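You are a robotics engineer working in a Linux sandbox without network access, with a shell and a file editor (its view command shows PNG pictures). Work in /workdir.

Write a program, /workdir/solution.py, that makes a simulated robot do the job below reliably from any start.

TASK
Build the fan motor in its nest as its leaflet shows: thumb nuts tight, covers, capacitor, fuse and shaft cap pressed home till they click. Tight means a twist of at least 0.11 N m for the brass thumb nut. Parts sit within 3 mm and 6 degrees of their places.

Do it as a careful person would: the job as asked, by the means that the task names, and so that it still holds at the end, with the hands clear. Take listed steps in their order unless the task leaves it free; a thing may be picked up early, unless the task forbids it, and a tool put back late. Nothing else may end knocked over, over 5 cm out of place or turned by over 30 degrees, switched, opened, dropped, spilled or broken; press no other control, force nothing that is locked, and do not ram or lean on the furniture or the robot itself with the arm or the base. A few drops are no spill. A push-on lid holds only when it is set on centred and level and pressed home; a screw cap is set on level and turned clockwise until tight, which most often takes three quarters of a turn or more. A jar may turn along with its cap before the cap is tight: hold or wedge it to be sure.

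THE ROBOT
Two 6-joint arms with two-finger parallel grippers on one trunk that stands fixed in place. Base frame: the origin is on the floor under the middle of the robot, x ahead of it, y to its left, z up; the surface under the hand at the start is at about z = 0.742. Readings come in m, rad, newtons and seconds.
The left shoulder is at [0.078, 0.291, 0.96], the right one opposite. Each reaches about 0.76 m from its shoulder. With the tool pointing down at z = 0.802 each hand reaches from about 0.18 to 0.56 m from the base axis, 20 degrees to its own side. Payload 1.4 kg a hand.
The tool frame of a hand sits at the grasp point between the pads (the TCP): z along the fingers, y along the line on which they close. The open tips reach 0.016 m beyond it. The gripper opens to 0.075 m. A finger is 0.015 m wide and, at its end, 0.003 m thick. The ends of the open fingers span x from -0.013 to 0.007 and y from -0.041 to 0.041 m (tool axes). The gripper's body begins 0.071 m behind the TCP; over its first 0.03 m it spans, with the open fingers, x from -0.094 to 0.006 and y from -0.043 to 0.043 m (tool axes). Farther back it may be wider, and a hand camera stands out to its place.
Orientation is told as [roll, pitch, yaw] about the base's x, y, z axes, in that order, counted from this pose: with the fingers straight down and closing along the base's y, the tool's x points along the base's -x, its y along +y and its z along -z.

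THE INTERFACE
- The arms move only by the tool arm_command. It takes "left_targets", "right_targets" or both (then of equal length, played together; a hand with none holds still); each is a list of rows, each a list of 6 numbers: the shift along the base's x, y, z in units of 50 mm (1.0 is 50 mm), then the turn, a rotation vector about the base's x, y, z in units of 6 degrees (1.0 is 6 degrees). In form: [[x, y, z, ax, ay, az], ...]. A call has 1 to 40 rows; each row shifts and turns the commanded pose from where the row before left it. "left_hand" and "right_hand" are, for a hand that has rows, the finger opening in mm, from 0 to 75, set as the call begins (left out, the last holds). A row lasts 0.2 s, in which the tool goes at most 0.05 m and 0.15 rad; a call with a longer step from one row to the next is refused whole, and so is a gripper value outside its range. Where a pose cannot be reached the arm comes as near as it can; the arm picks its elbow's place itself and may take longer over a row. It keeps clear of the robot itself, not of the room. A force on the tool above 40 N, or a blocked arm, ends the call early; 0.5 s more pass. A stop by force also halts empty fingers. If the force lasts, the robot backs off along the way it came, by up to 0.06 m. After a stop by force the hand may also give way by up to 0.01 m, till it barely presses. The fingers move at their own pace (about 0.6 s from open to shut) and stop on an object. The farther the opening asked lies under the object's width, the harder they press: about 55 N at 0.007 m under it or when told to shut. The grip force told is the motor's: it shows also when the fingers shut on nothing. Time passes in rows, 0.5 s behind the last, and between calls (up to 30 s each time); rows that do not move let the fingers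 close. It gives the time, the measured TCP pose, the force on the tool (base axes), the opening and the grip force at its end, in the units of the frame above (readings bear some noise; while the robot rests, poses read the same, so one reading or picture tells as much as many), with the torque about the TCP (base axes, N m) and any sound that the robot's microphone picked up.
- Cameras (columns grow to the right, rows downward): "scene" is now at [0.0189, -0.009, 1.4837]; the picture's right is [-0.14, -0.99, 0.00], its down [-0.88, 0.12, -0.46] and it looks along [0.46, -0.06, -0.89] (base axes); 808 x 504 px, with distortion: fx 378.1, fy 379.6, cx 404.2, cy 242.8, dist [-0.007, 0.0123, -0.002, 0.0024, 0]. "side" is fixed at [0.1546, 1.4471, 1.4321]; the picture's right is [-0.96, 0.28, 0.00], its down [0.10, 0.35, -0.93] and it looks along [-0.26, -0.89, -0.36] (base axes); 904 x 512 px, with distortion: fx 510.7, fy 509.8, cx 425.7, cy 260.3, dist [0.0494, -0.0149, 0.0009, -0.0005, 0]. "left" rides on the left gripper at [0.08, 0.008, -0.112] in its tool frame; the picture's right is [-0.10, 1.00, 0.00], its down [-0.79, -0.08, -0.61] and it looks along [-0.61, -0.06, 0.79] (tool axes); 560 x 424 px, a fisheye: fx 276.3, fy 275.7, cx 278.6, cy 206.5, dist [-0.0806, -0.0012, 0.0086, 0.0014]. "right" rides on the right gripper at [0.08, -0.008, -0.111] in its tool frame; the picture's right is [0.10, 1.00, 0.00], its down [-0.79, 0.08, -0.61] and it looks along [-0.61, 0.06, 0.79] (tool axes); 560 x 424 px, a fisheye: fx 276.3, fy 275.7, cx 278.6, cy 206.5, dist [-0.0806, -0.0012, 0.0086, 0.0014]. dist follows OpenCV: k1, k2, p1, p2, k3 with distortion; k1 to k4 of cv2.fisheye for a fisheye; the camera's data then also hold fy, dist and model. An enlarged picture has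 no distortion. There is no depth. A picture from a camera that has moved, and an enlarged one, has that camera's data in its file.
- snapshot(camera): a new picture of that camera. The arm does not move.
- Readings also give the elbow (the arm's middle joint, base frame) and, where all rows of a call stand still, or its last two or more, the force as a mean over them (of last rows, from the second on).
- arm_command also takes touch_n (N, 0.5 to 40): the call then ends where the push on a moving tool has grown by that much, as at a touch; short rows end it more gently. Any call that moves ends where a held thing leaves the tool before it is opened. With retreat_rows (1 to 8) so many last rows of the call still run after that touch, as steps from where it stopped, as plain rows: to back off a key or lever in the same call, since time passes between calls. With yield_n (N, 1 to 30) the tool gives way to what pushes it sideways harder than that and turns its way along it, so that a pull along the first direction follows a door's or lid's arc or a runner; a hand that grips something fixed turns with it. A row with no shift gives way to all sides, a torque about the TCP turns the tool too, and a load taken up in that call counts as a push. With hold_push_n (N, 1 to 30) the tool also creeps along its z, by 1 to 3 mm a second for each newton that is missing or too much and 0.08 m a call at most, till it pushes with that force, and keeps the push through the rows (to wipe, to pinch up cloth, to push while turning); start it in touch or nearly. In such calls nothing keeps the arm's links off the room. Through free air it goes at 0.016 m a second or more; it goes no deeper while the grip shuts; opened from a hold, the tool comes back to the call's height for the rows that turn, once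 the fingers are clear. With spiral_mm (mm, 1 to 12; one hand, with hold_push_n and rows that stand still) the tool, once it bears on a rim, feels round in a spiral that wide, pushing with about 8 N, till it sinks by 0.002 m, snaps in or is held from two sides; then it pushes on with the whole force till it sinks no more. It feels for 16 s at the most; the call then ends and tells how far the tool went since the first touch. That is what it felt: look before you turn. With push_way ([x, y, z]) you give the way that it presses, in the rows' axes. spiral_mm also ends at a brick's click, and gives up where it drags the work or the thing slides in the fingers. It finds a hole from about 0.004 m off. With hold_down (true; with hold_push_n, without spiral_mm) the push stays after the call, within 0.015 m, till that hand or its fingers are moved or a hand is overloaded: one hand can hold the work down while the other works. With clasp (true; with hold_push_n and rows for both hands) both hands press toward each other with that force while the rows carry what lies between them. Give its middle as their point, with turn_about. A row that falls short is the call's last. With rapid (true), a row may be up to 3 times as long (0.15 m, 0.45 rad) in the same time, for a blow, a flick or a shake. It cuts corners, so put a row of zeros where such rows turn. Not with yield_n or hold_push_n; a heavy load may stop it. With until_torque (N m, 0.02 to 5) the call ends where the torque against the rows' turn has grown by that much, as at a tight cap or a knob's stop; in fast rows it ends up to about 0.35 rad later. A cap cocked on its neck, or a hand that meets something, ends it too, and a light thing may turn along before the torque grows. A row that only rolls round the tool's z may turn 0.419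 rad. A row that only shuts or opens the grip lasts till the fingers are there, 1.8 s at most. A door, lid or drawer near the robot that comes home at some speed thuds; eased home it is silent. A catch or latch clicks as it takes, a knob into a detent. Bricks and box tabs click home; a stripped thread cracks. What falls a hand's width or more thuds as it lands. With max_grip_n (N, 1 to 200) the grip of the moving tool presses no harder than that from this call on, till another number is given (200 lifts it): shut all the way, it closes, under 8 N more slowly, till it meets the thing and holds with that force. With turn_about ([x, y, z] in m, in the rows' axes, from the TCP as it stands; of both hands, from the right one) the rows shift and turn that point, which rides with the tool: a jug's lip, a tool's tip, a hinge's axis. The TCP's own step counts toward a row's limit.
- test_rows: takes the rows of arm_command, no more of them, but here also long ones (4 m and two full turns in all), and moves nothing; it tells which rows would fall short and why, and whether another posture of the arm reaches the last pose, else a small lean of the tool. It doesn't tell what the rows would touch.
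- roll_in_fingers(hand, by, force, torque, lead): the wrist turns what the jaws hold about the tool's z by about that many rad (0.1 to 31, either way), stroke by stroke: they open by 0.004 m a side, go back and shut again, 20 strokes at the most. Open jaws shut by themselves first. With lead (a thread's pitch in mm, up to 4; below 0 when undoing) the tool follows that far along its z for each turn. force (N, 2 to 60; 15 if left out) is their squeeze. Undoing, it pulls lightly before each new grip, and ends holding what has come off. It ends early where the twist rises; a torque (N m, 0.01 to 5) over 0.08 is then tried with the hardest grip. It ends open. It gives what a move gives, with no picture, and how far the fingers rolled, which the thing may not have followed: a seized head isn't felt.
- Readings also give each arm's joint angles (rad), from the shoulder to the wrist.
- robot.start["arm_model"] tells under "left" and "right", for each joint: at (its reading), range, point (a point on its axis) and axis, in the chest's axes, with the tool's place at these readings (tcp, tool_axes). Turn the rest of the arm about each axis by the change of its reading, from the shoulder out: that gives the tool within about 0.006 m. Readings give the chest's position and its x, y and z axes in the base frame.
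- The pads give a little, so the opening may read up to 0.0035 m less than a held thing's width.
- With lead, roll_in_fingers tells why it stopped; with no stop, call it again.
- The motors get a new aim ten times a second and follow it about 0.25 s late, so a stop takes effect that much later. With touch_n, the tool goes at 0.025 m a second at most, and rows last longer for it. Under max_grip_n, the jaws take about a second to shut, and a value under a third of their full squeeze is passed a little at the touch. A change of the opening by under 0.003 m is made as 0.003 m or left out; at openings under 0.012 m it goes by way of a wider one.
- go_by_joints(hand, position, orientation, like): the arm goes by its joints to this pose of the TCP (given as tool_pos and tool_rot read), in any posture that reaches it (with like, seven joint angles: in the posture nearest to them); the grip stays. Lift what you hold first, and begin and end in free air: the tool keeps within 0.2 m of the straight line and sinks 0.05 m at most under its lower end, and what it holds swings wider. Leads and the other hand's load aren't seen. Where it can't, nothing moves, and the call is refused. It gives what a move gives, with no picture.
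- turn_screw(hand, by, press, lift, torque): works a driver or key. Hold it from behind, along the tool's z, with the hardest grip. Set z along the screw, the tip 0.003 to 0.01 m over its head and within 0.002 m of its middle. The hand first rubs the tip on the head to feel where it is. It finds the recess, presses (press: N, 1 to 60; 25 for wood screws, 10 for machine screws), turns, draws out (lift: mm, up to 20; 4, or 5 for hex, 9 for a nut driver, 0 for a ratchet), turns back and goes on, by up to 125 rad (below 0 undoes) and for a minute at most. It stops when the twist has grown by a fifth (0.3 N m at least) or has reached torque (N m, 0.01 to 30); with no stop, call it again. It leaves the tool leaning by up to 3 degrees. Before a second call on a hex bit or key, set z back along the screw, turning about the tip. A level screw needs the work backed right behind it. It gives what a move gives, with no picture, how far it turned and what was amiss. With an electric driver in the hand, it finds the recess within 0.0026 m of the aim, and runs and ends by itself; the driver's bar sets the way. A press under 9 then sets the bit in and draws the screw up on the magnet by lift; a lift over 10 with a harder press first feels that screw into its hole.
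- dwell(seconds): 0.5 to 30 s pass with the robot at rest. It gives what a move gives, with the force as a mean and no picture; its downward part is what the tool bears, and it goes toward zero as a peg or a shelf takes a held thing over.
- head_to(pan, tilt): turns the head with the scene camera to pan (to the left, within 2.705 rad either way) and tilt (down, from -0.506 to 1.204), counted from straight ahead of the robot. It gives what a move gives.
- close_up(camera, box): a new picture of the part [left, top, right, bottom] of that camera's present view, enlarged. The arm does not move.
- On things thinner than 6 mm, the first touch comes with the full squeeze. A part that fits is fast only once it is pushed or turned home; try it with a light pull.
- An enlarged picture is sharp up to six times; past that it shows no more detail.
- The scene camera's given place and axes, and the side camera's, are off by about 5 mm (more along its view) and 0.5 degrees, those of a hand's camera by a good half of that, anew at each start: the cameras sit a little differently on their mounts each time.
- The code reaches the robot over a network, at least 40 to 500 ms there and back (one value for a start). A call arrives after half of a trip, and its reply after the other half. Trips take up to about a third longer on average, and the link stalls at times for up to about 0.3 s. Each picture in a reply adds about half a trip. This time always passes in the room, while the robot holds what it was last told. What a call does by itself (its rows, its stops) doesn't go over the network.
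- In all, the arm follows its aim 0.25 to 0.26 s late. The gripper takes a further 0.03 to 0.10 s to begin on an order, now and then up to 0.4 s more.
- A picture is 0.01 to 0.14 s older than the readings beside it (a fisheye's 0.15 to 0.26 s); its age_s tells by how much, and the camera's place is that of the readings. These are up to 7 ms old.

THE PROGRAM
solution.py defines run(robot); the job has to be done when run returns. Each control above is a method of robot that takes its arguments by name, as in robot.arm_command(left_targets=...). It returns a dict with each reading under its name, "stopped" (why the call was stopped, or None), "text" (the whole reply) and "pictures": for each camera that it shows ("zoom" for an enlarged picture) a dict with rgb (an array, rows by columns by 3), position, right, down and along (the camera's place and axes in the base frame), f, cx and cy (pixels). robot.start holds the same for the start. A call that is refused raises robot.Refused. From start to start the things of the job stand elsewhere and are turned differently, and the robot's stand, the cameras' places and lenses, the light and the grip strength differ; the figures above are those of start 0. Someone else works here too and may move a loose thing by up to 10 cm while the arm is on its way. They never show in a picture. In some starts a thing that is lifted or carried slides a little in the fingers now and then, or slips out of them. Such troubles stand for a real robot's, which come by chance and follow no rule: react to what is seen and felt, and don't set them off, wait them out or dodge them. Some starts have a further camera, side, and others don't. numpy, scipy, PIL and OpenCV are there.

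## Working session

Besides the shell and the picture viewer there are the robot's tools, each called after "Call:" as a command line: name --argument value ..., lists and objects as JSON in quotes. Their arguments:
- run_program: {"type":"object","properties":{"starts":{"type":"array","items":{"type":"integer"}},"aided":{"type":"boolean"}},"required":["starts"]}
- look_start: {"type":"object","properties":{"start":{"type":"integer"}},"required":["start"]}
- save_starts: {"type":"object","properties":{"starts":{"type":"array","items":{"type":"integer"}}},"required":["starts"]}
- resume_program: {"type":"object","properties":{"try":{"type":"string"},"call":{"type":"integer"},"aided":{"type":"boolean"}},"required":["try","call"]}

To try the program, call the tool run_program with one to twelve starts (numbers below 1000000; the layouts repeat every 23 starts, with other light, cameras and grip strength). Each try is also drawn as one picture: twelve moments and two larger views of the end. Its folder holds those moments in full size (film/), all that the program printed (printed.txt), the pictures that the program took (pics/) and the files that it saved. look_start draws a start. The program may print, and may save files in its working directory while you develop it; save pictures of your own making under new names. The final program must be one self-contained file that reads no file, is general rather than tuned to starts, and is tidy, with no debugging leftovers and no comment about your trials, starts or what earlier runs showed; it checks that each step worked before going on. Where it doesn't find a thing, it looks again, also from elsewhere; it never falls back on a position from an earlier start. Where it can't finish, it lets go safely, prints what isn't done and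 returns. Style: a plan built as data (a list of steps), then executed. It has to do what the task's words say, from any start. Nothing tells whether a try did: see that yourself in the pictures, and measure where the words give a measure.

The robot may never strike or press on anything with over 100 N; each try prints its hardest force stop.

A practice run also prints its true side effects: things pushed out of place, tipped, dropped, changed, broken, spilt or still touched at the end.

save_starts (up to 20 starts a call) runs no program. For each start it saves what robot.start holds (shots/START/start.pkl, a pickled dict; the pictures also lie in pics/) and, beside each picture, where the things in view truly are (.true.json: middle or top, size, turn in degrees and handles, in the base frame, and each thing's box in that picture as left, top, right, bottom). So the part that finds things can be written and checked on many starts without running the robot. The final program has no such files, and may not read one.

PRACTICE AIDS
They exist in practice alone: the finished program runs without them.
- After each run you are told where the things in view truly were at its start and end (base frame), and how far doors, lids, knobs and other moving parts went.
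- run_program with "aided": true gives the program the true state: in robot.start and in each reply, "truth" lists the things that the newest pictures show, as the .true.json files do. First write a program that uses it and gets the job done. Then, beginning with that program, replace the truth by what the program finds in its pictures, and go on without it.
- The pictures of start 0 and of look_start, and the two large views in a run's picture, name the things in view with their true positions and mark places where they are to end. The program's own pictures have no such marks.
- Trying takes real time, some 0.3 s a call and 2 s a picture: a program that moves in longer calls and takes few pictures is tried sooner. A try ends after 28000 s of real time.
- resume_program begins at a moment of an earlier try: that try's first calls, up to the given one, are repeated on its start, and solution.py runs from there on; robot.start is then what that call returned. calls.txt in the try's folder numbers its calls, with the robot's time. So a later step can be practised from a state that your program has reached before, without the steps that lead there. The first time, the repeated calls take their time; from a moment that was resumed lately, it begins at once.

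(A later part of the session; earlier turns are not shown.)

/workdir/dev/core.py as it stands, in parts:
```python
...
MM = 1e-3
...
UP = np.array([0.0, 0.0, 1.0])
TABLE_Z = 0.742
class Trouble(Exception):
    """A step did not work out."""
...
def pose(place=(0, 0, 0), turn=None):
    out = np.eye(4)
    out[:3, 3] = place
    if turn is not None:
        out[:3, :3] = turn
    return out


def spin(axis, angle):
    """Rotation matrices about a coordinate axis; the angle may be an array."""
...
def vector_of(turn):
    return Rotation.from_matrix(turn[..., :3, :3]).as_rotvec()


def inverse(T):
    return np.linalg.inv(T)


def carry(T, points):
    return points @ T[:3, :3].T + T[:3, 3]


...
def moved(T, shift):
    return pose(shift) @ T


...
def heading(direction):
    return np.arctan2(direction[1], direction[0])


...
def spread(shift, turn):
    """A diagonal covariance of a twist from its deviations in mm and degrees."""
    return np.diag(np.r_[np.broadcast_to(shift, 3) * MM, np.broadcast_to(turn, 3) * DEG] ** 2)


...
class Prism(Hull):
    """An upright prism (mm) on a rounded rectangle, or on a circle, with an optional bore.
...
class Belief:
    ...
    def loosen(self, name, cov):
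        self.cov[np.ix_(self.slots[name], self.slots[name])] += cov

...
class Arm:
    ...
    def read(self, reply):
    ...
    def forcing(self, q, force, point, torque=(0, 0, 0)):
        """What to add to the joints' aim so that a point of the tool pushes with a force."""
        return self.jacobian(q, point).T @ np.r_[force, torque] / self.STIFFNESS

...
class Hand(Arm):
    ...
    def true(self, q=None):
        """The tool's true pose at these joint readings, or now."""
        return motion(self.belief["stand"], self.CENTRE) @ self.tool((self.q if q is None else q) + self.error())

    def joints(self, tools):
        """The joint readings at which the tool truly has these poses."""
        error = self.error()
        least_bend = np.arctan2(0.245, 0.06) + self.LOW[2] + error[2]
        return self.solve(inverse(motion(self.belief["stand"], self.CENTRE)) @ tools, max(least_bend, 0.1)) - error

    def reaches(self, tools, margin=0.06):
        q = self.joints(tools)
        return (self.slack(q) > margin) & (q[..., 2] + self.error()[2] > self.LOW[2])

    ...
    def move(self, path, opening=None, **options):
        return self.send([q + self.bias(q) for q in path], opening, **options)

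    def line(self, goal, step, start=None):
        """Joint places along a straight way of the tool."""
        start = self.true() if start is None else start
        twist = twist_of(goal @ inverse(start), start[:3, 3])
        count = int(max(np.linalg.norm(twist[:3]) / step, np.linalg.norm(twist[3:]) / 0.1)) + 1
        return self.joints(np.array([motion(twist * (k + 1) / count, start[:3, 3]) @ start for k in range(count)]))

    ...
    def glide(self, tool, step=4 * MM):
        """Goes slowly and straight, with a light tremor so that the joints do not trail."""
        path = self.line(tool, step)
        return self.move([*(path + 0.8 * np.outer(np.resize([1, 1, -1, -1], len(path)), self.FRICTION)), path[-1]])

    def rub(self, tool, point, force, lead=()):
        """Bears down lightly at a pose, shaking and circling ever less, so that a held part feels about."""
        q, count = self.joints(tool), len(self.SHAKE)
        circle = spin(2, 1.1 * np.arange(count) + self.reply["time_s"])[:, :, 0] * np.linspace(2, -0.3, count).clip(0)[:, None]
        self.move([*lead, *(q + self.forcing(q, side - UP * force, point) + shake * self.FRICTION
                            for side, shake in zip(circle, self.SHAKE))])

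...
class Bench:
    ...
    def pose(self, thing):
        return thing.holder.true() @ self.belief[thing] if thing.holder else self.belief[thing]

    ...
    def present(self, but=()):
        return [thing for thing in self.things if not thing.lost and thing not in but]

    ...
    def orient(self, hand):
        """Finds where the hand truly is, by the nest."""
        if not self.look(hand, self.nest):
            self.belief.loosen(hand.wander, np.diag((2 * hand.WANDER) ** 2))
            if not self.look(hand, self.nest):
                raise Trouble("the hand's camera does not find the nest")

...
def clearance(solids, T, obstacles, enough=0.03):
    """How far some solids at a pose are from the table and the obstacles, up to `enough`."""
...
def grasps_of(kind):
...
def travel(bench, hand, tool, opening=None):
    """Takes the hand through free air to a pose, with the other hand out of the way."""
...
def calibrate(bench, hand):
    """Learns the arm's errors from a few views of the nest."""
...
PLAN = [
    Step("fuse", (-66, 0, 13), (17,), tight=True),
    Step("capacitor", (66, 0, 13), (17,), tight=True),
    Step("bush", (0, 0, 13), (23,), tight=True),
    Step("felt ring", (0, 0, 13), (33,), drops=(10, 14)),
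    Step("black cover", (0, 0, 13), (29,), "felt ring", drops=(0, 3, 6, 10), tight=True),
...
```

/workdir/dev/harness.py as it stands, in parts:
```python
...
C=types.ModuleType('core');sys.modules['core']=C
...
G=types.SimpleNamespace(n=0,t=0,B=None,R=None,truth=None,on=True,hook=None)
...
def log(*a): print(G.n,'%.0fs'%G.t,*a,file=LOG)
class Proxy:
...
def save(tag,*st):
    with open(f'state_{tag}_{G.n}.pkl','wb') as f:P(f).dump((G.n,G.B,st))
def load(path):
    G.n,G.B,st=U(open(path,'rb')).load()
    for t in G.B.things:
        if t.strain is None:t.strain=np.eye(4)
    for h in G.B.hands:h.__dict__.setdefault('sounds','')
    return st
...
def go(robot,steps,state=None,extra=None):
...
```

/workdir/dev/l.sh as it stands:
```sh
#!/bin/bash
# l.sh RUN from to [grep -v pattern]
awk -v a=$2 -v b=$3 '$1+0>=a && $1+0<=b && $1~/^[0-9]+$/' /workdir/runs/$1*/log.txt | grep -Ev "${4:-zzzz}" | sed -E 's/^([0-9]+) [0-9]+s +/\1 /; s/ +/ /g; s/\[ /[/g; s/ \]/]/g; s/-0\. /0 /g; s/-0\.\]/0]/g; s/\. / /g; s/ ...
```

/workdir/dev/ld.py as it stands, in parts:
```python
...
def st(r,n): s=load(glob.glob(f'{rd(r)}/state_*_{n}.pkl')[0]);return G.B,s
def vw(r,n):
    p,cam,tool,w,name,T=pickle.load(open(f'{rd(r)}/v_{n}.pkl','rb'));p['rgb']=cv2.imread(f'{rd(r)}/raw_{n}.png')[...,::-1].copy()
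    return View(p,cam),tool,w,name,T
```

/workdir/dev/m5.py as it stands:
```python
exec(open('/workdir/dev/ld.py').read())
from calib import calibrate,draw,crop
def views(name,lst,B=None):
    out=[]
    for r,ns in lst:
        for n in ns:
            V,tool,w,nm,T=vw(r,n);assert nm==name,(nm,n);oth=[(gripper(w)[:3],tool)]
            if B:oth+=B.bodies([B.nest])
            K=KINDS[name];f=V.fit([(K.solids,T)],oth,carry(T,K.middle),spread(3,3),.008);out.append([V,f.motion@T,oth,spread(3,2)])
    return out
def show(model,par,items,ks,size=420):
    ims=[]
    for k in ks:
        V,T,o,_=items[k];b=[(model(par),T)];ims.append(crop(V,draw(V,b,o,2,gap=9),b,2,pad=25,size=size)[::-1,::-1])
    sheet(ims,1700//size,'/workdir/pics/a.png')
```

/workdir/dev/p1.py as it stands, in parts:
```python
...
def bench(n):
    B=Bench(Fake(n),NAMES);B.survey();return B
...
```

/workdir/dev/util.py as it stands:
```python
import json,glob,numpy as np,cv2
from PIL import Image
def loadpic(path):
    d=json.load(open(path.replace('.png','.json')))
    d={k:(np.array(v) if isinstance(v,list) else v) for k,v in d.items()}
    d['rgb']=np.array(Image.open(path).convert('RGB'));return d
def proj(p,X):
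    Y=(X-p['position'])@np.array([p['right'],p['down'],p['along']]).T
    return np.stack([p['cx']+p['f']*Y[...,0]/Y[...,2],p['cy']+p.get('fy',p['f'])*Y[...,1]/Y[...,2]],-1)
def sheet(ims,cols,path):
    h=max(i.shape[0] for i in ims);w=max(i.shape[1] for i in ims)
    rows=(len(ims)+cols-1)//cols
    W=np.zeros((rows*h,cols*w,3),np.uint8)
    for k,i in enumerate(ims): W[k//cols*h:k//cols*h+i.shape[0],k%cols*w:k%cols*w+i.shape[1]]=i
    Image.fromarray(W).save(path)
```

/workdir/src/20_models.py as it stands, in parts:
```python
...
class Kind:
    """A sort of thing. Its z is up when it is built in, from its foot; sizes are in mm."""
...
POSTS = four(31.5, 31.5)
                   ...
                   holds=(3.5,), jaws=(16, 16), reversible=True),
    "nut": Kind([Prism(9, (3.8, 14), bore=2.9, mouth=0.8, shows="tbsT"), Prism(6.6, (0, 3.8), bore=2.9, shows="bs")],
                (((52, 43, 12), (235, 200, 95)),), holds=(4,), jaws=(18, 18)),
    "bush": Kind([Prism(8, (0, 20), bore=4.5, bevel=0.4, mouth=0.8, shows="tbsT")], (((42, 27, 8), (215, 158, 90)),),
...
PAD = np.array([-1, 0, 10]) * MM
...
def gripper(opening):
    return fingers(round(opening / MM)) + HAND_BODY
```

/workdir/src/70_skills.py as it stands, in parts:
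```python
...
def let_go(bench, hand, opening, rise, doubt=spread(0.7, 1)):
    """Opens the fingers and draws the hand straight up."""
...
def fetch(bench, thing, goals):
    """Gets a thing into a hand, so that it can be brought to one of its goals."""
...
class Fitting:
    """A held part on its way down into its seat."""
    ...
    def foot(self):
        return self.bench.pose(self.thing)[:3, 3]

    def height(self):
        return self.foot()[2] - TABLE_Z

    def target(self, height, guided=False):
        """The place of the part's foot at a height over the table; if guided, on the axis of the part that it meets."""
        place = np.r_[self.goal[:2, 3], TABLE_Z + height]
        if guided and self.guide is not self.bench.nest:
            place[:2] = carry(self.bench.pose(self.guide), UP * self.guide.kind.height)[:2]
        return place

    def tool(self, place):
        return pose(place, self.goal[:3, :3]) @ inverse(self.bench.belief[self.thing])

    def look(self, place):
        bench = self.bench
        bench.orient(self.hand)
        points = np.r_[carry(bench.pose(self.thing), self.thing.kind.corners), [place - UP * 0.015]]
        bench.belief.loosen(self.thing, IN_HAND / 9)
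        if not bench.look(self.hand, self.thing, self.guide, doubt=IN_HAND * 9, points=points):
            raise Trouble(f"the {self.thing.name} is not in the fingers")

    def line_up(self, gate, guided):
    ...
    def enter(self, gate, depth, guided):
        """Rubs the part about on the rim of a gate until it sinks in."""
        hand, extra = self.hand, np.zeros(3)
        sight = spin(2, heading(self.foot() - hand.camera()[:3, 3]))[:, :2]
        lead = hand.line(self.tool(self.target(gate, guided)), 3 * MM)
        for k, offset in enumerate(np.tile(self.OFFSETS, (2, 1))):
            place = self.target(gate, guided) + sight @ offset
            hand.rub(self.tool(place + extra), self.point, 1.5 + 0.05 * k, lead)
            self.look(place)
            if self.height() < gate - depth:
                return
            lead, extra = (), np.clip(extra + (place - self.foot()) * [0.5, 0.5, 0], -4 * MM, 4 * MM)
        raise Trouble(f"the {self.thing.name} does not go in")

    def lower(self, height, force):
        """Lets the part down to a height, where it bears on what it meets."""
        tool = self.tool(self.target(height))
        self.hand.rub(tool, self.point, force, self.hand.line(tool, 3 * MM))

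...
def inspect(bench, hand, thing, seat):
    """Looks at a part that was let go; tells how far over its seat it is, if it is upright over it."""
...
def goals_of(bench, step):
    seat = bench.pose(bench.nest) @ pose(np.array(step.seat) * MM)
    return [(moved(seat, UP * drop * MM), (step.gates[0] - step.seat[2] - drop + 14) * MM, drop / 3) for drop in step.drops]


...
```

```bash
cd /workdir && cat dev/ld.py dev/calib.py | head -70; python - <<'E'
import cv2,numpy as np
ims=[]
for n,(x,y,s) in ((279,(150,130,290)),(267,(140,140,290))):
    im=cv2.imread(f'/workdir/runs/021_start0/raw_{n}.png')[::-1,::-1]
    im=(255*(im/255.)**.7).astype(np.uint8)[y:y+s,x:x+s]
    ims.append(cv2.resize(im,(800,800),interpolation=cv2.INTER_CUBIC))
cv2.imwrite('/workdir/pics/a.png',np.hstack(ims))
E
```

```text
import sys,os,glob;sys.path.insert(0,'/workdir/dev')
os.makedirs('/tmp/ld',exist_ok=True);os.chdir('/tmp/ld')
from harness import *
from util import sheet
def rd(r): return glob.glob(f'/workdir/runs/{r}*')[0]
def st(r,n): s=load(glob.glob(f'{rd(r)}/state_*_{n}.pkl')[0]);return G.B,s
def vw(r,n):
    p,cam,tool,w,name,T=pickle.load(open(f'{rd(r)}/v_{n}.pkl','rb'));p['rgb']=cv2.imread(f'{rd(r)}/raw_{n}.png')[...,::-1].copy()
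    return View(p,cam),tool,w,name,T
import sys;sys.path.insert(0,'/workdir/dev')
from util import *
from core import *
import pickle
from scipy.spatial import cKDTree
np.set_printoptions(precision=4,suppress=True,linewidth=170)
def cam(p): 
    R=np.array([p['right'],p['down'],p['along']]).T;u,s,v=np.linalg.svd(R);return pose(p['position'],u@v)
def draw(V,bodies,others=(),k=1,gap=7,col=(255,0,255),im=None):
    if im is None: im=cv2.resize((255*(V.rgb/255.)**.7).astype(np.uint8),None,fx=k,fy=k,interpolation=cv2.INTER_CUBIC)
    P,T=V.edges(bodies,others,gap)
    for u in (V.project(P)+.5)*k-.5: cv2.circle(im,tuple(int(round(x*16)) for x in u),16 if k>1 else 10,col,-1,cv2.LINE_AA,4)
    return im
def crop(V,im,bodies,k,pad=12,size=None):
    P,_=V.edges(bodies);u=V.project(P);a=np.maximum(u.min(0)-pad,0)*k;b=(u.max(0)+pad)*k
    c=im[int(a[1]):int(b[1]),int(a[0]):int(b[0])]
    if size: s=size/max(c.shape[:2]);c=cv2.resize(c,None,fx=s,fy=s,interpolation=cv2.INTER_AREA if s<1 else cv2.INTER_CUBIC)
    return c
def calibrate(model,par,free,items,iters=(2.5,1.8,1.3,1,1,1),sig=1.0):
    """items: [View,T,others,prior]"""
    par=dict(par);par0=dict(par)
    for width in iters:
        n=len(free);H=np.eye(n)/sig**2;g=np.array([(par0[k]-par[k]) for k in free])/sig**2;sup=[]
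        S=model(par);SP=[model({**par,k:par[k]+.01}) for k in free]
        for it in items:
            V,T,oth,prior=it;ab=T[:3,3]
            f=V.settle([(S,T)],oth,ab,prior,np.zeros(6),(width,width));T=it[1]=f.motion@T;sup.append(f.support)
            P,Tn=V.edges([(S,T)],oth,5)
            if len(P)<10:continue
            u,nr=V.normals(P,Tn);off,w=V.crossings(u,nr,int(3*width)+2)
            m=w*np.exp(-.5*(off/width)**2);tot=m.sum(1);tr=tot/(tot+.15);aim=(m*off).sum(1)/np.maximum(tot,1e-9)
            J=[]
            for S2 in SP:
                eye=carry(inverse(T),V.eye)
                Q=np.vstack([carry(T,s2.edges(eye,5*max(np.linalg.norm(s.middle-eye),.05)/V.f)[0]) for s,s2 in zip(S,S2)])
                d,i=cKDTree(Q).query(P);J.append(np.where(d<5e-5,((V.project(Q[i])-u)*nr).sum(1)/.01,0))
            for j in range(6):
                e=np.zeros(6);e[j]=1e-6;J.append(((V.project(carry(motion(e,ab),P))-u)*nr).sum(1)/1e-6)
            J=np.array(J).T;A=J.T@(J*tr[:,None]);b=J.T@(tr*aim);A[n:,n:]+=np.linalg.inv(prior)*10
            X=np.linalg.solve(A[n:,n:],np.c_[A[n:,:n],b[n:]])
            H+=A[:n,:n]-A[:n,n:]@X[:,:n];g+=b[:n]-A[:n,n:]@X[:,n]
        d=np.linalg.solve(H,g)
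        for k,x in zip(free,d):par[k]+=x*1.2
    sd=np.sqrt(np.diag(np.linalg.inv(H)))
    print(' '.join(f'{k}={par[k]:.2f}({s:.2f})' for k,s in zip(free,sd)));print('support',np.round(sup,2))
    return par
FING=[(4.5,0,16),(-5,0,16),(4.5,2,16),(-5,2,16),(-19,0,0),(-19,7,0),(4.5,7,0),(4.5,0,-65),(4.5,29,-65),(4.5,27,-48),(-66,0,-42),(-66,26,-42),(-90,0,-65),(-90,29,-65)]
def gripper(op,fat=0):
    return [Hull([(x+np.sign(x)*fat,s*(y+op/2+(fat if y else -fat)),z+(fat if z>0 else 0)) for x,y,z in FING]) for s in(1,-1)]+[Hull([(x,y,z) for x in(-94,8) for y in(-50,50) for z in(-64,-90)])]
def tool(p,h):
    r=p['r'];return pose(r[h+'_tool_pos'],Rotation.from_euler('xyz',r[h+'_tool_rot']).as_matrix()@np.diag([-1.,1,-1]))
```

View /workdir/pics/a.png

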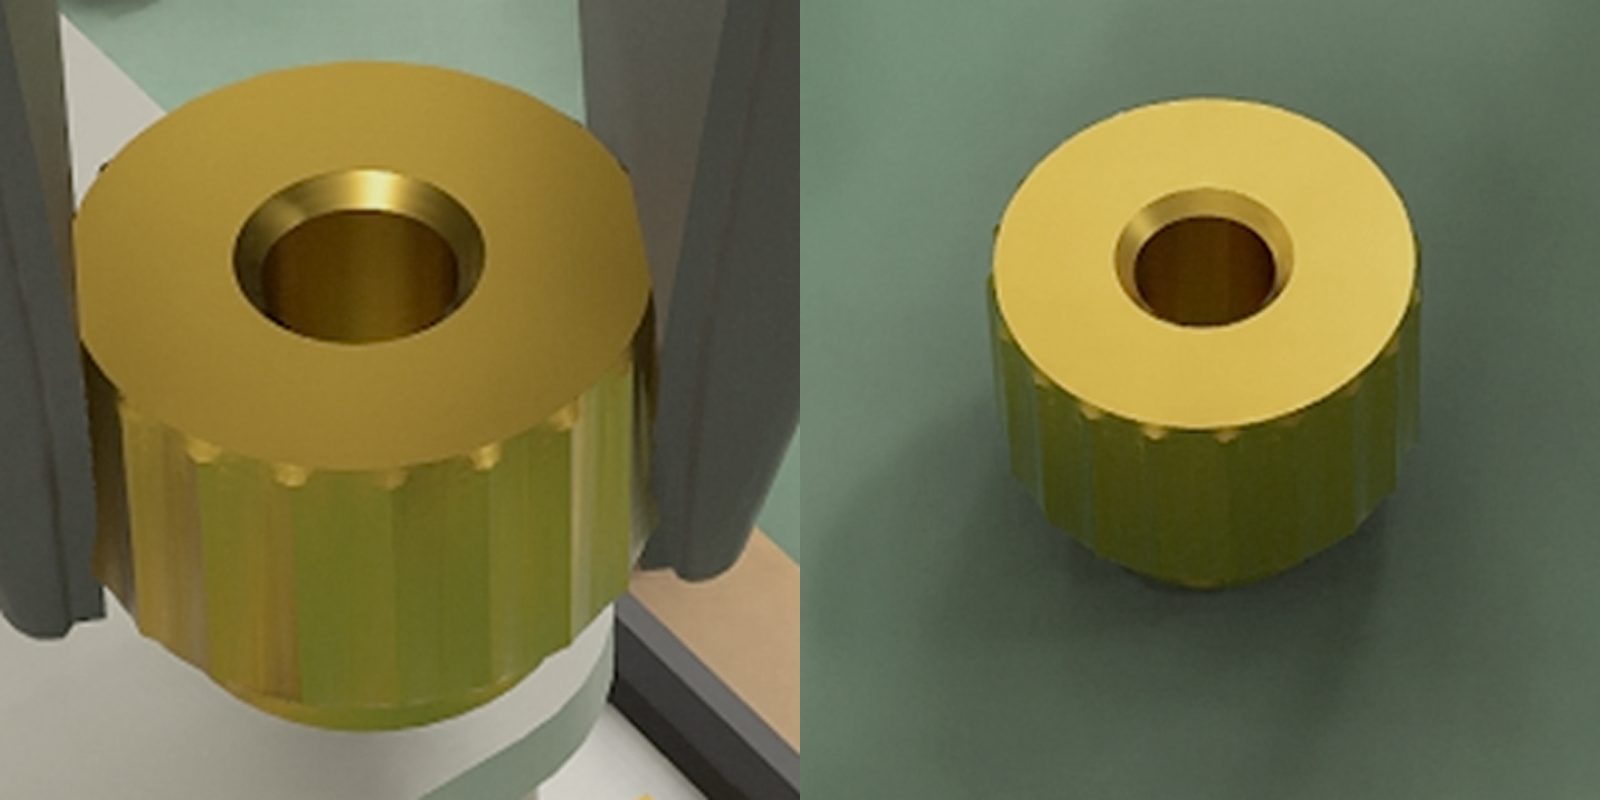

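```bash
cd /workdir && cat > /tmp/n1.py <<'E'
exec(open('/workdir/dev/m5.py').read())
it=views('nut',[('021',[265,267,273,276,279,282]),('020',[267,269,271,278])])
def model(p): return [Prism(p['r'],(p['z'],14),bore=p['b'],mouth=p['m'],shows='tT'),Prism(p['rs'],(p['z'],13.4),bore=2.9,shows='s'),Prism(p['rb'],(p['z'],13),bore=2.9,shows='b'),Prism(p['c'],(0,p['z']),bore=2.9,shows='bs')]
par=calibrate(model,dict(r=8.7,z=4,b=2.9,m=.8,rs=8.9,rb=8.8,c=6.4),['z','b','m','rs','rb','c'])
for (V,T,o,_),n in zip(it,[265,267,273,276,279,282]):
    T0=vw('021',n)[4];print(n,(T-T0)[:3,3]*1e3,np.degrees(T[:2,2]))
show(model,par,it,[1,2,4,5])
E
python /tmp/n1.py
```

```text
Traceback (most recent call last):
  File "/tmp/n1.py", line 4, in <module>
    par=calibrate(model,dict(r=8.7,z=4,b=2.9,m=.8,rs=8.9,rb=8.8,c=6.4),['z','b','m','rs','rb','c'])
TypeError: calibrate() missing 1 required positional argument: 'items'
```

View /workdir/pics/a.png

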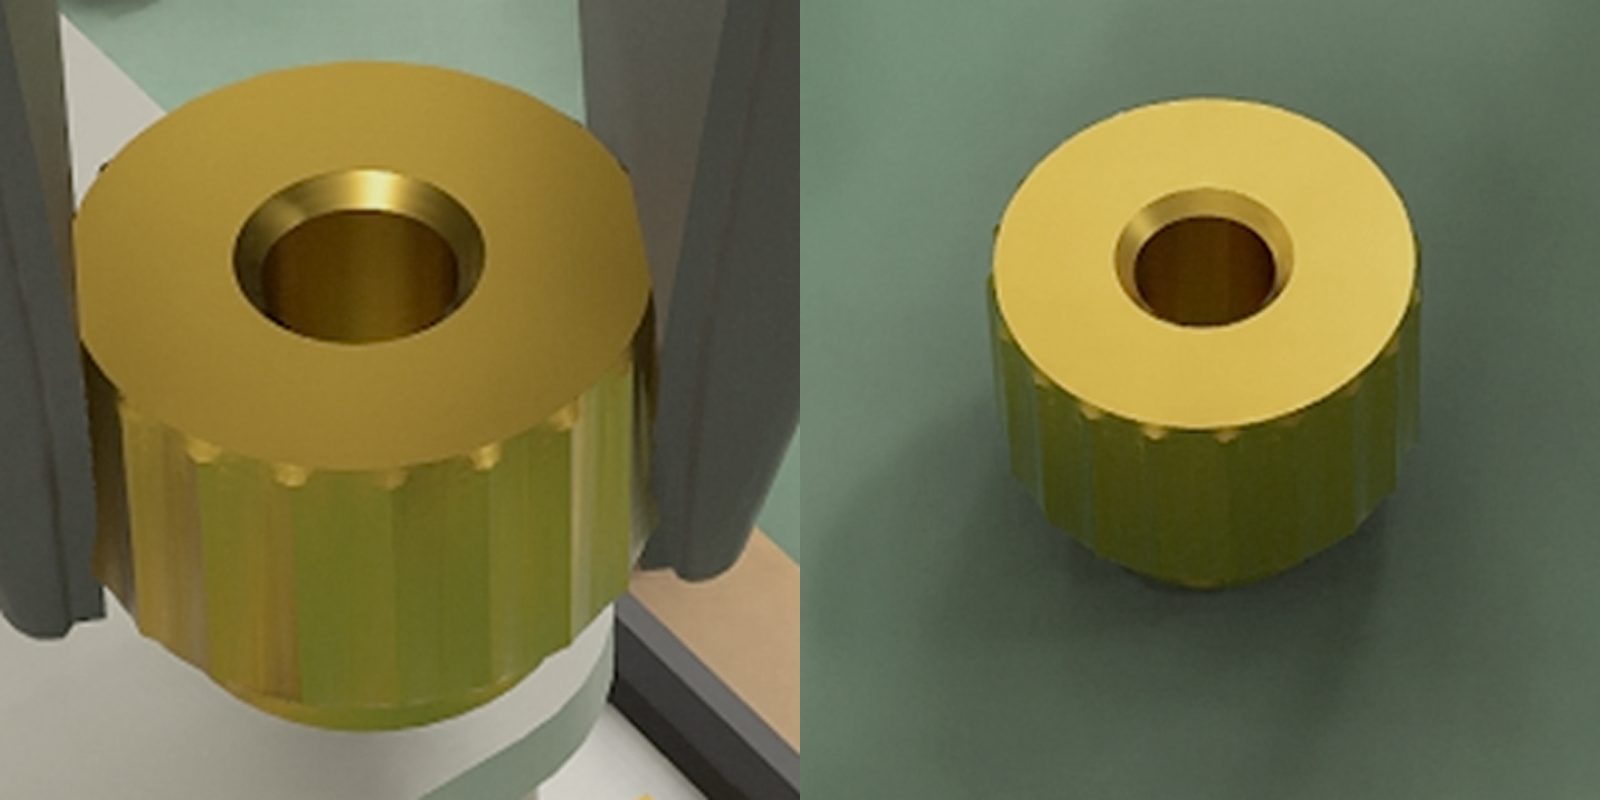

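```bash
cd /workdir && sed -i "s/'rs','rb','c'\])/'rs','rb','c'],it)/" /tmp/n1.py && python /tmp/n1.py
```

```text
265 [ 2.0962 -0.7783  0.2524] [0.0586 0.1569]
267 [-1.3916  1.2586  2.1788] [0.0261 0.3525]
273 [-1.1355  1.8419  2.256 ] [0.2564 0.5932]
276 [-1.5417  1.0921  1.9612] [-0.589   0.7657]
279 [-1.4299  0.9721  1.8583] [0.2132 0.0307]
282 [-1.3435  0.9449  1.8459] [-0.5515  0.4852]
```

```bash
cd /workdir && cat /tmp/ld/log.txt | tail -3; sed -i 's/^from scipy.spatial import cKDTree/from scipy.spatial import cKDTree\nfrom builtins import print/' dev/calib.py
```

```text
0 0s PRINT z=3.65(0.07) b=2.91(0.01) m=0.81(0.01) rs=8.99(0.02) rb=8.64(0.05) c=6.41(0.02)
0 0s PRINT support [0.89 0.89 0.84 0.81 0.82 0.84 0.89 0.92 0.93 0.87]
```

```bash
cd /workdir && python - <<'E'
def sub(f,a,b):
    s=open(f).read(); assert s.count(a)==1,(f,a,s.count(a)); open(f,'w').write(s.replace(a,b))
sub('src/20_models.py','''Kind([Prism(9, (3.8, 14), bore=2.9, mouth=0.8, shows="tbsT"), Prism(6.6, (0, 3.8), bore=2.9, shows="bs")],
''','''Kind([Prism(8.7, (3.7, 14), bore=2.9, mouth=0.8, shows="tbT"), Prism(8.97, (4.5, 13.2), bore=8, shows="s"),
                 Prism(6.4, (0, 3.7), bore=2.9, shows="bs")],
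''')
sub('src/70_skills.py','''            if self.height() < gate - depth:
                return
            lead, extra = (), np.clip(extra + (place - self.foot()) * [0.5, 0.5, 0], -4 * MM, 4 * MM)
''','''            sunk, aside = self.height() < gate - depth, (self.foot() - self.target(gate, guided))[:2]
            if sunk and np.linalg.norm(aside) < 4 * MM:
                return
            lead, extra = (), np.clip(extra + (place - self.foot()) * [0.5, 0.5, 0], -4 * MM, 4 * MM)
            if sunk:
                lead = hand.line(self.tool(np.r_[self.foot()[:2], TABLE_Z + gate + 8 * MM]), 3 * MM)
''')
E
cat > src/75_screw.py <<'E'


# ---------------------------------------------------------------- screwing a nut down

def widest_sweep(bench, nut, seat):
    """The hand, and its poses in the nut's frame from stroke's start to end, that turn it farthest in one go."""
    grasps, yaws = grasps_of(nut.kind), np.radians(np.arange(180, -181, -7.5))
    obstacles = bench.obstacles([nut])
    obstacles = obstacles[(obstacles[:, 2] > seat[2] + 2 * MM) & (np.linalg.norm((obstacles[:, :3] - seat)[:, :2], axis=1) > 4 * MM)]
    best = 0, None, None
    for hand, lean in itertools.product(bench.hands, range(0, 12, 2)):
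        grasp = grasps.tools[33 + lean]
        tools = np.array([pose(turn=spin(2, heading(seat - hand.base) + yaw)) @ grasp for yaw in yaws])
        free = hand.reaches(np.array([pose(seat) @ tools, pose(seat + UP * 0.03) @ tools]), 0.12).all(0)
        free[free] = [clearance(gripper(0.028), moved(tool, seat), obstacles, 0.006) > 5 * MM for tool in tools[free]]
        for run in np.split(np.arange(len(free)), np.nonzero(np.diff(free))[0] + 1):
            merit = min(len(run), 25) - 0.5 * lean - 3 * (hand is not nut.holder)
            if free[run[0]] and merit > best[0]:
                best = merit, hand, tools[run[max(0, len(run) - 25) // 2:][:25]]
    if best[1] is None:
        raise Trouble("no hand can turn the nut")
    return best[1:]
E
python dev/build.py
cat > solution.py <<'E'
import sys;sys.path.insert(0,'/workdir/dev')
from harness import *
def extra(B):
    G.k=13;step=PLAN[13];nest=B.pose(B.nest)[:3,3]
    nut=min([t for t in B.present() if t.name=='nut'],key=lambda t:np.linalg.norm(B.pose(t)[:3,3]-[.31,-.07,.75]))
    plan=C.fetch(B,nut,goals_of(B,step));h=plan.hand
    f=Fitting(B,nut,step,plan)
    travel(B,h,f.tool(f.target(.112)));f.line_up(.1,True)
    for _ in range(4):
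        h.rub(f.tool(f.target(.1)),f.point,1.5,h.line(f.tool(f.target(.1)),.003));f.look(f.target(.1))
    f.lower(.094,2);f.look(f.target(.1))
    save('x1',nut,plan)
    seat=f.target(.0868)
    h,tools=widest_sweep(B,nut,seat)
    log('sweep',h.side,len(tools),h.joints(pose(seat)@tools)[[0,-1]],np.degrees(np.arccos(-tools[0,2,2])))
    z=f.height()
    let_go(B,plan.hand,.027,.025)
    inspect(B,plan.hand,nut,pose(f.target(z)))
    z=B.pose(nut)[2,3]-TABLE_Z
    travel(B,h,pose(f.target(z+.015))@tools[0],.027)
    B.orient(h);B.look(h,nut)
    h.glide(pose(f.target(z))@tools[0])
    save('x2',nut,plan)
    for k in range(12):
        q=h.joints(pose(f.target(z))@tools)
        h.move([q[0],q[0],*(a+h.forcing(a,-UP*1.5,PAD) for a in q)],0,max_grip_n=15);log('T',np.round(h.wrench[3:]*1000))
        h.move([q[-1],q[-1],*q[::-1]],.027);log('T',np.round(h.wrench[3:]*1000))
        if k%2:
            B.orient(h);B.belief.loosen(nut,spread((.1,.1,1),.3));B.look(h,nut);z=B.pose(nut)[2,3]-TABLE_Z
    save('x3',nut,plan)
def run(robot):
    go(robot,[9],state=('017_start0',235),extra=extra)
E
cat > /tmp/t.py <<'E'
exec(open('/workdir/dev/ld.py').read())
from builtins import print
B,(nut,plan)=st('021',276)
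for x,y in POSTS:
    seat=carry(B.pose(B.nest),np.array([x,y,86.8])*MM);t=time.time()
    h,tools=widest_sweep(B,nut,seat);print(h.side,len(tools),h.joints(pose(seat)@tools)[[0,-1]].ravel(),np.degrees(np.arccos(-tools[0,2,2])),time.time()-t)
E
python /tmp/t.py
```

```text
left 7 [-0.7  1.1 -0.9  1.1  0.2 -0.4 -0.7  1.1 -0.9  1.1 -0.1  0.4] 15.999999999999995 0.09097075462341309
left 6 [-0.6  1.  -0.6  1.2  0.3 -1.3 -0.6  0.9 -0.5  1.   0.2 -0.7] 15.999999999999995 0.050971269607543945
left 24 [-0.8  0.8 -0.2  1.1  0.8 -1.7 -0.4  0.8 -0.4  1.3 -0.6  1.8] 40.00000000000001 0.08743953704833984
right 25 [ 0.5  0.9 -0.4  1.3  0.7 -1.8  0.9  0.9 -0.4  1.3 -0.7  1.8] 40.00000000000001 0.09124374389648438
```

```bash
cd /workdir && cat > /tmp/t.py <<'E'
exec(open('/workdir/dev/ld.py').read())
from builtins import print
B,(nut,plan)=st('021',276)
grasps, yaws = grasps_of(nut.kind), np.radians(np.arange(135, -136, -7.5))
for x,y in POSTS[:2]:
    seat=carry(B.pose(B.nest),np.array([x,y,86.8])*MM);print(seat*1e3)
    ob=B.obstacles([nut]);ob=ob[(ob[:, 2] > seat[2] + 2 * MM) & (np.linalg.norm((ob[:, :3] - seat)[:, :2], axis=1) > 4 * MM)]
    for hand in B.hands:
      for lean in range(0,12,2):
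        grasp = grasps.tools[33 + lean]
        tools = np.array([pose(turn=spin(2, heading(seat - hand.base) + yaw)) @ grasp for yaw in yaws])
        free = hand.reaches(np.array([pose(seat) @ tools, pose(seat + UP * 0.03) @ tools]), 0.12).all(0)
        c=[clearance(gripper(0.028), moved(tool, seat), ob, 0.009)/MM for tool in tools]
        print(hand.side[0],'%2d'%(lean*4),''.join('.' if not f else '-' if a<0 else str(int(a)) for f,a in zip(free,c)))
E
python /tmp/t.py
```

```text
[478.2 -13.9 828.8]
l  0 .....................................
l  8 .....................................
l 16 ...............9999999...............
l 24 ..........-----2468987530--..........
l 32 .........1--------3650------.........
l 40 ........42--------355-------.........
r  0 ...06...........................99...
r  8 .....................................
r 16 ........------01210---1599999........
r 24 .......8641--023321-----035789.......
r 32 .......9999633454320-------166.......
r 40 ........999997676531-------05........
[477.9  49.1 828.8]
l  0 ...99...........................93...
l  8 ............99961--010---............
l 16 ........9999973----1111------........
l 24 .......897641-----012321---257.......
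l 32 .......563--------124443248999.......
l 40 ........53--------24566699999........
r  0 .....................................
r  8 .....................................
r 16 .....................................
r 24 ...........--1467987530---...........
r 32 ..........------2650-------..........
r 40 .........-------2550-------0.........
```

Call:
resume_program --try "017_start0" --call 235

```text
start 0: the program ran to its end; ended at 804 s after 105 calls; force stops 0; side effects: none; picture: runs/022_start0/film.png
truly, at the start (base frame, m): stator middle [0.415, 0.197, 0.763], turned 93.0 degrees; rotor middle [0.228, -0.089, 0.809], turned 179.0 degrees; front motor shield middle [0.378, -0.149, 0.756], turned -91.0 degrees; bronze bush middle [0.33, 0.227, 0.752], turned -24.0 degrees; felt ring middle [0.327, 0.165, 0.75], turned 34.0 degrees; red spacer middle [0.456, -0.113, 0.748], turned -16.0 degrees; bronze bush middle [0.535, 0.214, 0.752], turned -158.0 degrees; felt ring middle [0.258, 0.174, 0.75], turned -10.0 degrees; red spacer middle [0.49, 0.253, 0.748], turned -175.0 degrees; brass thumb nut middle [0.524, 0.01, 0.749], turned 156.0 degrees; brass thumb nut middle [0.532, -0.271, 0.749], turned -44.0 degrees; brass thumb nut middle [0.5, -0.114, 0.749], turned 82.0 degrees; brass thumb nut middle [0.311, -0.07, 0.749], turned 128.0 degrees; black bearing cover middle [0.31, 0.086, 0.754], turned -167.0 degrees; blue bearing cover middle [0.259, -0.18, 0.754], turned 12.0 degrees; black capacitor middle [0.289, 0.002, 0.751], turned 65.0 degrees
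truly, at the end (base frame, m): stator middle [0.439, 0.016, 0.801], turned 90.0 degrees; rotor middle [0.439, 0.016, 0.824], turned 174.0 degrees; front motor shield middle [0.439, 0.016, 0.824], turned -90.0 degrees; bronze bush middle [0.33, 0.227, 0.752], turned -24.0 degrees; felt ring middle [0.258, 0.174, 0.75], turned -10.0 degrees; red spacer middle [0.44, 0.016, 0.817], turned -162.0 degrees; brass thumb nut middle [0.524, 0.01, 0.749], turned 156.0 degrees; brass thumb nut middle [0.532, -0.271, 0.749], turned -44.0 degrees; brass thumb nut middle [0.5, -0.114, 0.749], turned 82.0 degrees; brass thumb nut middle [0.408, -0.016, 0.836], turned 165.0 degrees; black bearing cover middle [0.44, 0.016, 0.768], turned 150.0 degrees; blue bearing cover middle [0.259, -0.18, 0.754], turned 12.0 degrees; black capacitor middle [0.289, 0.002, 0.751], turned 65.0 degrees; white thermal fuse middle [0.413, -0.262, 0.749], turned -53.0 degrees; yellow shaft cap middle [0.539, -0.081, 0.75], turned -162.0 degrees; rear motor frame middle [0.44, 0.016, 0.796], turned -90.0 degrees
done 340 calls
```

```bash
cd /workdir && dev/l.sh 022 272 470 "see nest"; grep -E "PRINT|STOPPED|TEXT" runs/022*/log.txt; ls runs/022_start0 | grep -E "state" | tr '\n' ' '
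```

```text
272 l take.grip 2 tcp [315 -68.8 762.8] F [0.9 -0.8 0.3] w16.8 g55
273 l take.settle 20 at [89.7 -130.2 35.7] tilt [-0.1 0.1] yaw 89.6 F [0.3 0.8 -0.9] w16.8 g55
274 see nut ok sup 0.87 n190 d [0.5 -0.9 0.9] [-0.3 0.1 0] at [90.6 -129.8 36.6] tilt [-0.5 0.2] yaw 89.6
274 PLAN nut left pitch 12>12 final True cost 0.2 open 24 goal at [31.5 -31.5 97] tilt [0 0] yaw 120.0
275 l travel.settle 26 at [32.3 -31.1 111.5] tilt [-0.1 -0.2] yaw 120.1 F [2.1 -0.6 -0.2] w16.8 g55
277 see nut ok sup 0.83 n166 d [0 0 0] [0 0 0] at [31.5 -30.1 111.4] tilt [-0.4 0.2] yaw 120.1
278 l extra.rub 19 at [37.7 -25 98.8] tilt [-1.4 -1.4] yaw 120.1 F [1.5 -1.3 0.2] w16.8 g55
280 see nut ok sup 0.85 n163 d [0 0 0.1] [-0.1 -0.1 0] at [37.7 -24.4 98.8] tilt [-1.6 -1.4] yaw 120.3
281 l extra.rub 18 at [31.2 -30.9 98.1] tilt [0.1 0] yaw 120.1 F [0.7 0.1 0.9] w16.8 g55
283 see nut ok sup 0.85 n190 d [0 0 0] [-0.2 -0.2 0] at [30.7 -30.4 97.8] tilt [-0.1 -0.2] yaw 120.2
284 l extra.rub 16 at [32.1 -30.9 98.2] tilt [-0.3 -0.1] yaw 119.8 F [-2 -0.4 -0.4] w16.8 g55
286 see nut ok sup 0.86 n191 d [0 0 0.1] [-0.1 0 0] at [31.8 -30.7 98] tilt [-0.4 -0.1] yaw 119.9
287 l extra.rub 16 at [31.8 -30.9 97.6] tilt [-0.1 -0.1] yaw 119.9 F [0.9 0.1 0.5] w16.8 g54
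289 see nut ok sup 0.85 n191 d [0 -0.1 -0.1] [-0.1 -0.1 0] at [31.4 -30.3 97.3] tilt [-0.2 -0.1] yaw 120.0
290 l lower.rub 17 at [32.1 -30.3 91.7] tilt [-0.3 -0.3] yaw 120.2 F [-1.1 0.8 -0.4] w16.5 g54
292 see nut ok sup 0.89 n176 d [-0.1 0.1 0] [0.1 0.8 0] at [31.7 -29.7 91.8] tilt [-0.2 0.5] yaw 120.3
292 sweep right 25 [[0.5 0.9 -0.4 1.3 0.7 -1.8]
293 l extra.let_go 2 tcp [413.9 -11.2 853.8] F [1.5 -1.2 -0.3] w16.5 g55
294 l let_go.grip 2 tcp [413.8 -11 854] F [-0.5 0.2 0.3] w26.7 g0
295 l let_go.glide 8 tcp [414.4 -11 876] F [-2.3 1.4 -0.7] w26.7 g0
296 l inspect.settle 16 tcp [416.5 -11.3 877.6] F [-0.6 0.1 0.1] w26.7 g0
298 see nut ok sup 0.88 n184 d [1.5 0.2 -0.1] [-0.4 0.8 0] at [31.1 -30.5 92.5] tilt [-0.3 0.8] yaw 89.8
299 l travel.park 26 tcp [102.8 525.2 997.2] F [0.1 -1.5 0.2] w26.7 g0
301 r travel.settle 48 tcp [420.5 -21 868.6] F [-0.9 0 -0.6] w28.1 g0
303 see nut ok sup 0.85 n201 d [-1.1 0.3 -0.6] [0.2 -0.4 0] at [31.3 -30.7 92.4] tilt [-0.2 0.6] yaw 89.8
304 r extra.glide 5 tcp [419.4 -21.4 854.9] F [2.2 0.8 -0.6] w28.1 g0
305 r go.extra 27 tcp [408.7 -7.5 855.4] F [0.5 -0.8 0.2] w17.1 g14
305 T [-80 90 70]
306 r go.extra 27 tcp [417.3 -20.7 861] F [-1.2 -0.1 0.7] w27.0 g0
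306 T [-20 0 -40]
307 r go.extra 27 tcp [410.3 -9.6 859.6] F [-2.6 -1.4 -0.3] w17.1 g12
307 T [60 -40 40]
308 r go.extra 27 tcp [419.5 -21.1 862.8] F [-2.4 -1.6 -0.3] w27.0 g0
308 T [30 0 10]
310 see nut ok sup 0.85 n224 d [-1.2 -0.2 -1.4] [-0.1 0 0] at [31.5 -31.1 91.4] tilt [-0.3 0.8] yaw 89.8
311 r go.extra 27 tcp [410.1 -8.1 858.8] F [-1 -2.3 0.8] w17.1 g11
311 T [0 -50 20]
312 r go.extra 27 tcp [417 -21.5 858.6] F [-2.3 -0.8 -0.2] w27.0 g0
312 T [10 0 -60]
313 r go.extra 27 tcp [411.1 -9.6 857.9] F [-0.7 -2.5 0.1] w17.1 g11
313 T [-10 20 20]
314 r go.extra 27 tcp [420.1 -21.4 859.5] F [-0.5 0.2 -0.2] w27.3 g0
314 T [30 20 -10]
316 see nut ok sup 0.87 n224 d [-0.6 0.3 -1.4] [-0.1 0.1 0] at [31.5 -31.1 90.2] tilt [-0.4 1] yaw 89.8
317 r go.extra 27 tcp [411.3 -9.1 858.4] F [-2.4 -3 1.3] w17.1 g11
317 T [10 -100 20]
318 r go.extra 27 tcp [417.7 -21.4 858.1] F [-1.5 0.6 -0.4] w27.3 g0
318 T [20 -10 -20]
319 r go.extra 27 tcp [411.8 -9.9 857.8] F [-1.9 -2.4 2.1] w17.1 g11
319 T [-20 0 50]
320 r go.extra 27 tcp [419.8 -21.8 858.7] F [0.8 0.5 0.2] w27.3 g0
320 T [-40 0 -10]
322 see nut ok sup 0.89 n224 d [-0.4 0.9 -0.7] [0 -0.2 0] at [31.4 -31.1 89.9] tilt [-0.4 0.9] yaw 89.8
323 r go.extra 27 tcp [410.5 -7.8 857.3] F [-1.8 -2.5 0.4] w17.1 g11
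323 T [0 20 30]
324 r go.extra 27 tcp [418.6 -20.6 857.8] F [-0.1 -0.5 -0.2] w27.3 g0
324 T [-20 30 20]
325 r go.extra 27 tcp [411.4 -8.9 857.8] F [-0.8 -2.2 0.7] w17.1 g11
325 T [0 0 30]
326 r go.extra 27 tcp [420.1 -21.8 857.6] F [-0.9 0.7 0.1] w27.3 g0
326 T [-20 -20 0]
328 see nut ok sup 0.88 n224 d [-0.5 0.6 -1.2] [-0.1 0 0] at [31.3 -31.1 89.1] tilt [-0.4 1] yaw 89.8
329 r go.extra 27 tcp [410.7 -7.7 855.8] F [-2.2 -1.8 1.5] w17.1 g11
329 T [-50 30 30]
330 r go.extra 27 tcp [417 -22 856.3] F [-2.9 -1.1 -0.6] w27.3 g0
330 T [10 30 20]
331 r go.extra 27 tcp [411.1 -8.6 855.5] F [-2.7 -0.9 0.3] w17.1 g12
331 T [-30 0 0]
332 r go.extra 27 tcp [418.6 -21.4 856.3] F [-2.2 -0.4 0.4] w27.3 g0
332 T [30 -20 -40]
334 see nut ok sup 0.89 n224 d [0.1 0.8 -1.6] [-0.1 0.1 0] at [31.2 -30.9 87.8] tilt [-0.5 1.1] yaw 89.8
335 r go.extra 27 tcp [411.3 -8.1 855.4] F [-0.5 0 2.1] w17.1 g11
335 T [-30 -20 40]
336 r go.extra 27 tcp [418 -20.6 852.7] F [-2.1 0.2 -0.2] w27.3 g0
336 T [30 -20 -40]
337 r go.extra 27 tcp [411.8 -8.4 852.8] F [0 -0.4 0.3] w17.1 g11
337 T [-50 -40 50]
338 r go.extra 27 tcp [419.9 -21.2 854.8] F [-2 -0.9 -0.7] w27.3 g0
338 T [-20 20 20]
340 see nut ok sup 0.87 n224 d [0.6 0.4 -0.4] [0.1 0.1 0] at [31 -30.7 87.4] tilt [-0.4 1.2] yaw 89.7
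state_f09_245.pkl state_f13_274.pkl state_s09_235.pkl state_s10_261.pkl state_x1_292.pkl state_x2_304.pkl state_x3_340.pkl 
```

```bash
cd /workdir
cat > solution.py <<'E'
import sys;sys.path.insert(0,'/workdir/dev')
from harness import *
def run(robot):
    G.R=Proxy(robot);nut,plan=load('/workdir/runs/022_start0/state_x3_340.pkl');B=G.B
    seat=carry(B.pose(B.nest),np.array([31.5,-31.5,86.8])*MM)
    h,tools=widest_sweep(B,nut,seat)
    B.orient(h)
    if not B.look(h,nut):print('no nut');return
    for grip in (15,15,15,15,22,30,45,200):
        q=h.joints(pose(seat)@tools);out=[]
        h.move([q[0]]*2,0,max_grip_n=grip)
        for k in range(1,25,4):
            s=h.move([*q[k:k+4],q[k+3],q[k+3],q[k+3]])
            out.append('%d/%.0f'%(h.wrench[5]*1000,np.degrees(vector_of(h.true()@inverse(pose(seat)@tools[k+3]))[2])))
            if s or abs(h.wrench[5])>.9:break
        log('GRIP',grip,'%.0f'%h.squeeze,*out)
        h.move([h.q,h.q,*q[:k+3][::-1]],.027)
        B.orient(h);B.belief.loosen(nut,spread((.1,.1,1),.3));B.look(h,nut)
        if 'crack' in h.sounds:break
E
```

```text
(no output)
```

Call:
resume_program --try "022_start0" --call 340

```text
start 0: the program ran to its end; ended at 961 s after 82 calls; force stops 0; side effects: none; picture: runs/023_start0/film.png
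truly, at the start (base frame, m): stator middle [0.415, 0.197, 0.763], turned 93.0 degrees; rotor middle [0.228, -0.089, 0.809], turned 179.0 degrees; front motor shield middle [0.378, -0.149, 0.756], turned -91.0 degrees; bronze bush middle [0.33, 0.227, 0.752], turned -24.0 degrees; felt ring middle [0.327, 0.165, 0.75], turned 34.0 degrees; red spacer middle [0.456, -0.113, 0.748], turned -16.0 degrees; bronze bush middle [0.535, 0.214, 0.752], turned -158.0 degrees; felt ring middle [0.258, 0.174, 0.75], turned -10.0 degrees; red spacer middle [0.49, 0.253, 0.748], turned -175.0 degrees; brass thumb nut middle [0.524, 0.01, 0.749], turned 156.0 degrees; brass thumb nut middle [0.532, -0.271, 0.749], turned -44.0 degrees; brass thumb nut middle [0.5, -0.114, 0.749], turned 82.0 degrees; brass thumb nut middle [0.311, -0.07, 0.749], turned 128.0 degrees; black bearing cover middle [0.31, 0.086, 0.754], turned -167.0 degrees; blue bearing cover middle [0.259, -0.18, 0.754], turned 12.0 degrees; black capacitor middle [0.289, 0.002, 0.751], turned 65.0 degrees
truly, at the end (base frame, m): stator middle [0.439, 0.016, 0.801], turned 90.0 degrees; rotor middle [0.439, 0.016, 0.824], turned 174.0 degrees; front motor shield middle [0.439, 0.016, 0.824], turned -90.0 degrees; bronze bush middle [0.33, 0.227, 0.752], turned -24.0 degrees; felt ring middle [0.258, 0.174, 0.75], turned -10.0 degrees; red spacer middle [0.44, 0.016, 0.817], turned -162.0 degrees; brass thumb nut middle [0.524, 0.01, 0.749], turned 156.0 degrees; brass thumb nut middle [0.532, -0.271, 0.749], turned -44.0 degrees; brass thumb nut middle [0.5, -0.114, 0.749], turned 82.0 degrees; brass thumb nut middle [0.408, -0.016, 0.836], turned 122.0 degrees; black bearing cover middle [0.44, 0.016,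 0.768], turned 150.0 degrees; blue bearing cover middle [0.259, -0.18, 0.754], turned 12.0 degrees; black capacitor middle [0.289, 0.002, 0.751], turned 65.0 degrees; white thermal fuse middle [0.413, -0.262, 0.749], turned -53.0 degrees; yellow shaft cap middle [0.539, -0.081, 0.75], turned -162.0 degrees; rear motor frame middle [0.44, 0.016, 0.796], turned -90.0 degrees
```

```bash
cd /workdir && grep -E "GRIP|see nut|STOPPED|TEXT" runs/023*/log.txt | cut -c1-200
```

```text
342 0s    see nut ok sup 0.86 n224 d [-0.1  0.2 -0. ] [ 0. -0. -0.] at [ 31.  -30.8  87.6] tilt [-0.4  1. ] yaw 89.8
349 818s GRIP 15 10 50/0 40/1 90/1 50/1 50/1 10/1
352 823s    see nut ok sup 0.81 n224 d [-0.8 -0.8 -0.1] [0.1 0.1 0. ] at [ 31.2 -31.1  87.4] tilt [-0.4  1.2] yaw 89.8
359 837s GRIP 15 10 40/1 70/2 70/2 20/2 50/1 60/1
362 843s    see nut ok sup 0.85 n192 d [-0.7 -0.6 -1. ] [-0.  0.  0.] at [ 31.4 -31.3  86.5] tilt [-0.5  1.2] yaw 89.8
369 856s GRIP 15 11 -20/1 70/1 60/1 90/1 40/1 40/1
372 862s    see nut ok sup 0.84 n211 d [-1.   0.5  1.4] [ 0.1 -0.4  0. ] at [ 31.4 -31.5  88.2] tilt [-0.3  1. ] yaw 89.8
379 876s GRIP 15 10 50/1 80/1 60/1 90/1 30/0 30/1
382 882s    see nut ok sup 0.84 n224 d [-0.1  0.6 -0.9] [-0.1 -0.  -0. ] at [ 31.3 -31.4  87.5] tilt [-0.3  1. ] yaw 89.8
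389 896s GRIP 22 18 -10/1 100/1 90/1 40/1 100/1 50/1
392 902s    see nut ok sup 0.86 n193 d [ 0.4  0.2 -0.8] [ 0.   0.1 -0. ] at [ 31.2 -31.3  86.7] tilt [-0.3  1. ] yaw 89.8
399 915s GRIP 30 27 30/1 90/2 100/1 90/2 20/1 120/1
402 921s    see nut ok sup 0.85 n224 d [0.2 0.6 0.7] [-0.1  0.1 -0. ] at [ 31.  -31.1  87.4] tilt [-0.3  1.1] yaw 89.8
409 935s GRIP 45 39 110/1 90/1 110/1 140/2 150/1 80/1
412 941s    see nut ok sup 0.86 n195 d [-0.2  0.5 -0.2] [-0.1 -0.1 -0. ] at [ 30.9 -31.1  87.4] tilt [-0.4  1. ] yaw 89.8
419 955s GRIP 200 55 120/1 140/1 240/2 180/2 60/1 180/1
422 961s    see nut ok sup 0.83 n193 d [ 0.8 -0.1 -0.7] [ 0.1  0.3 -0. ] at [ 30.8 -30.9  86.6] tilt [-0.3  1.2] yaw 89.8
```

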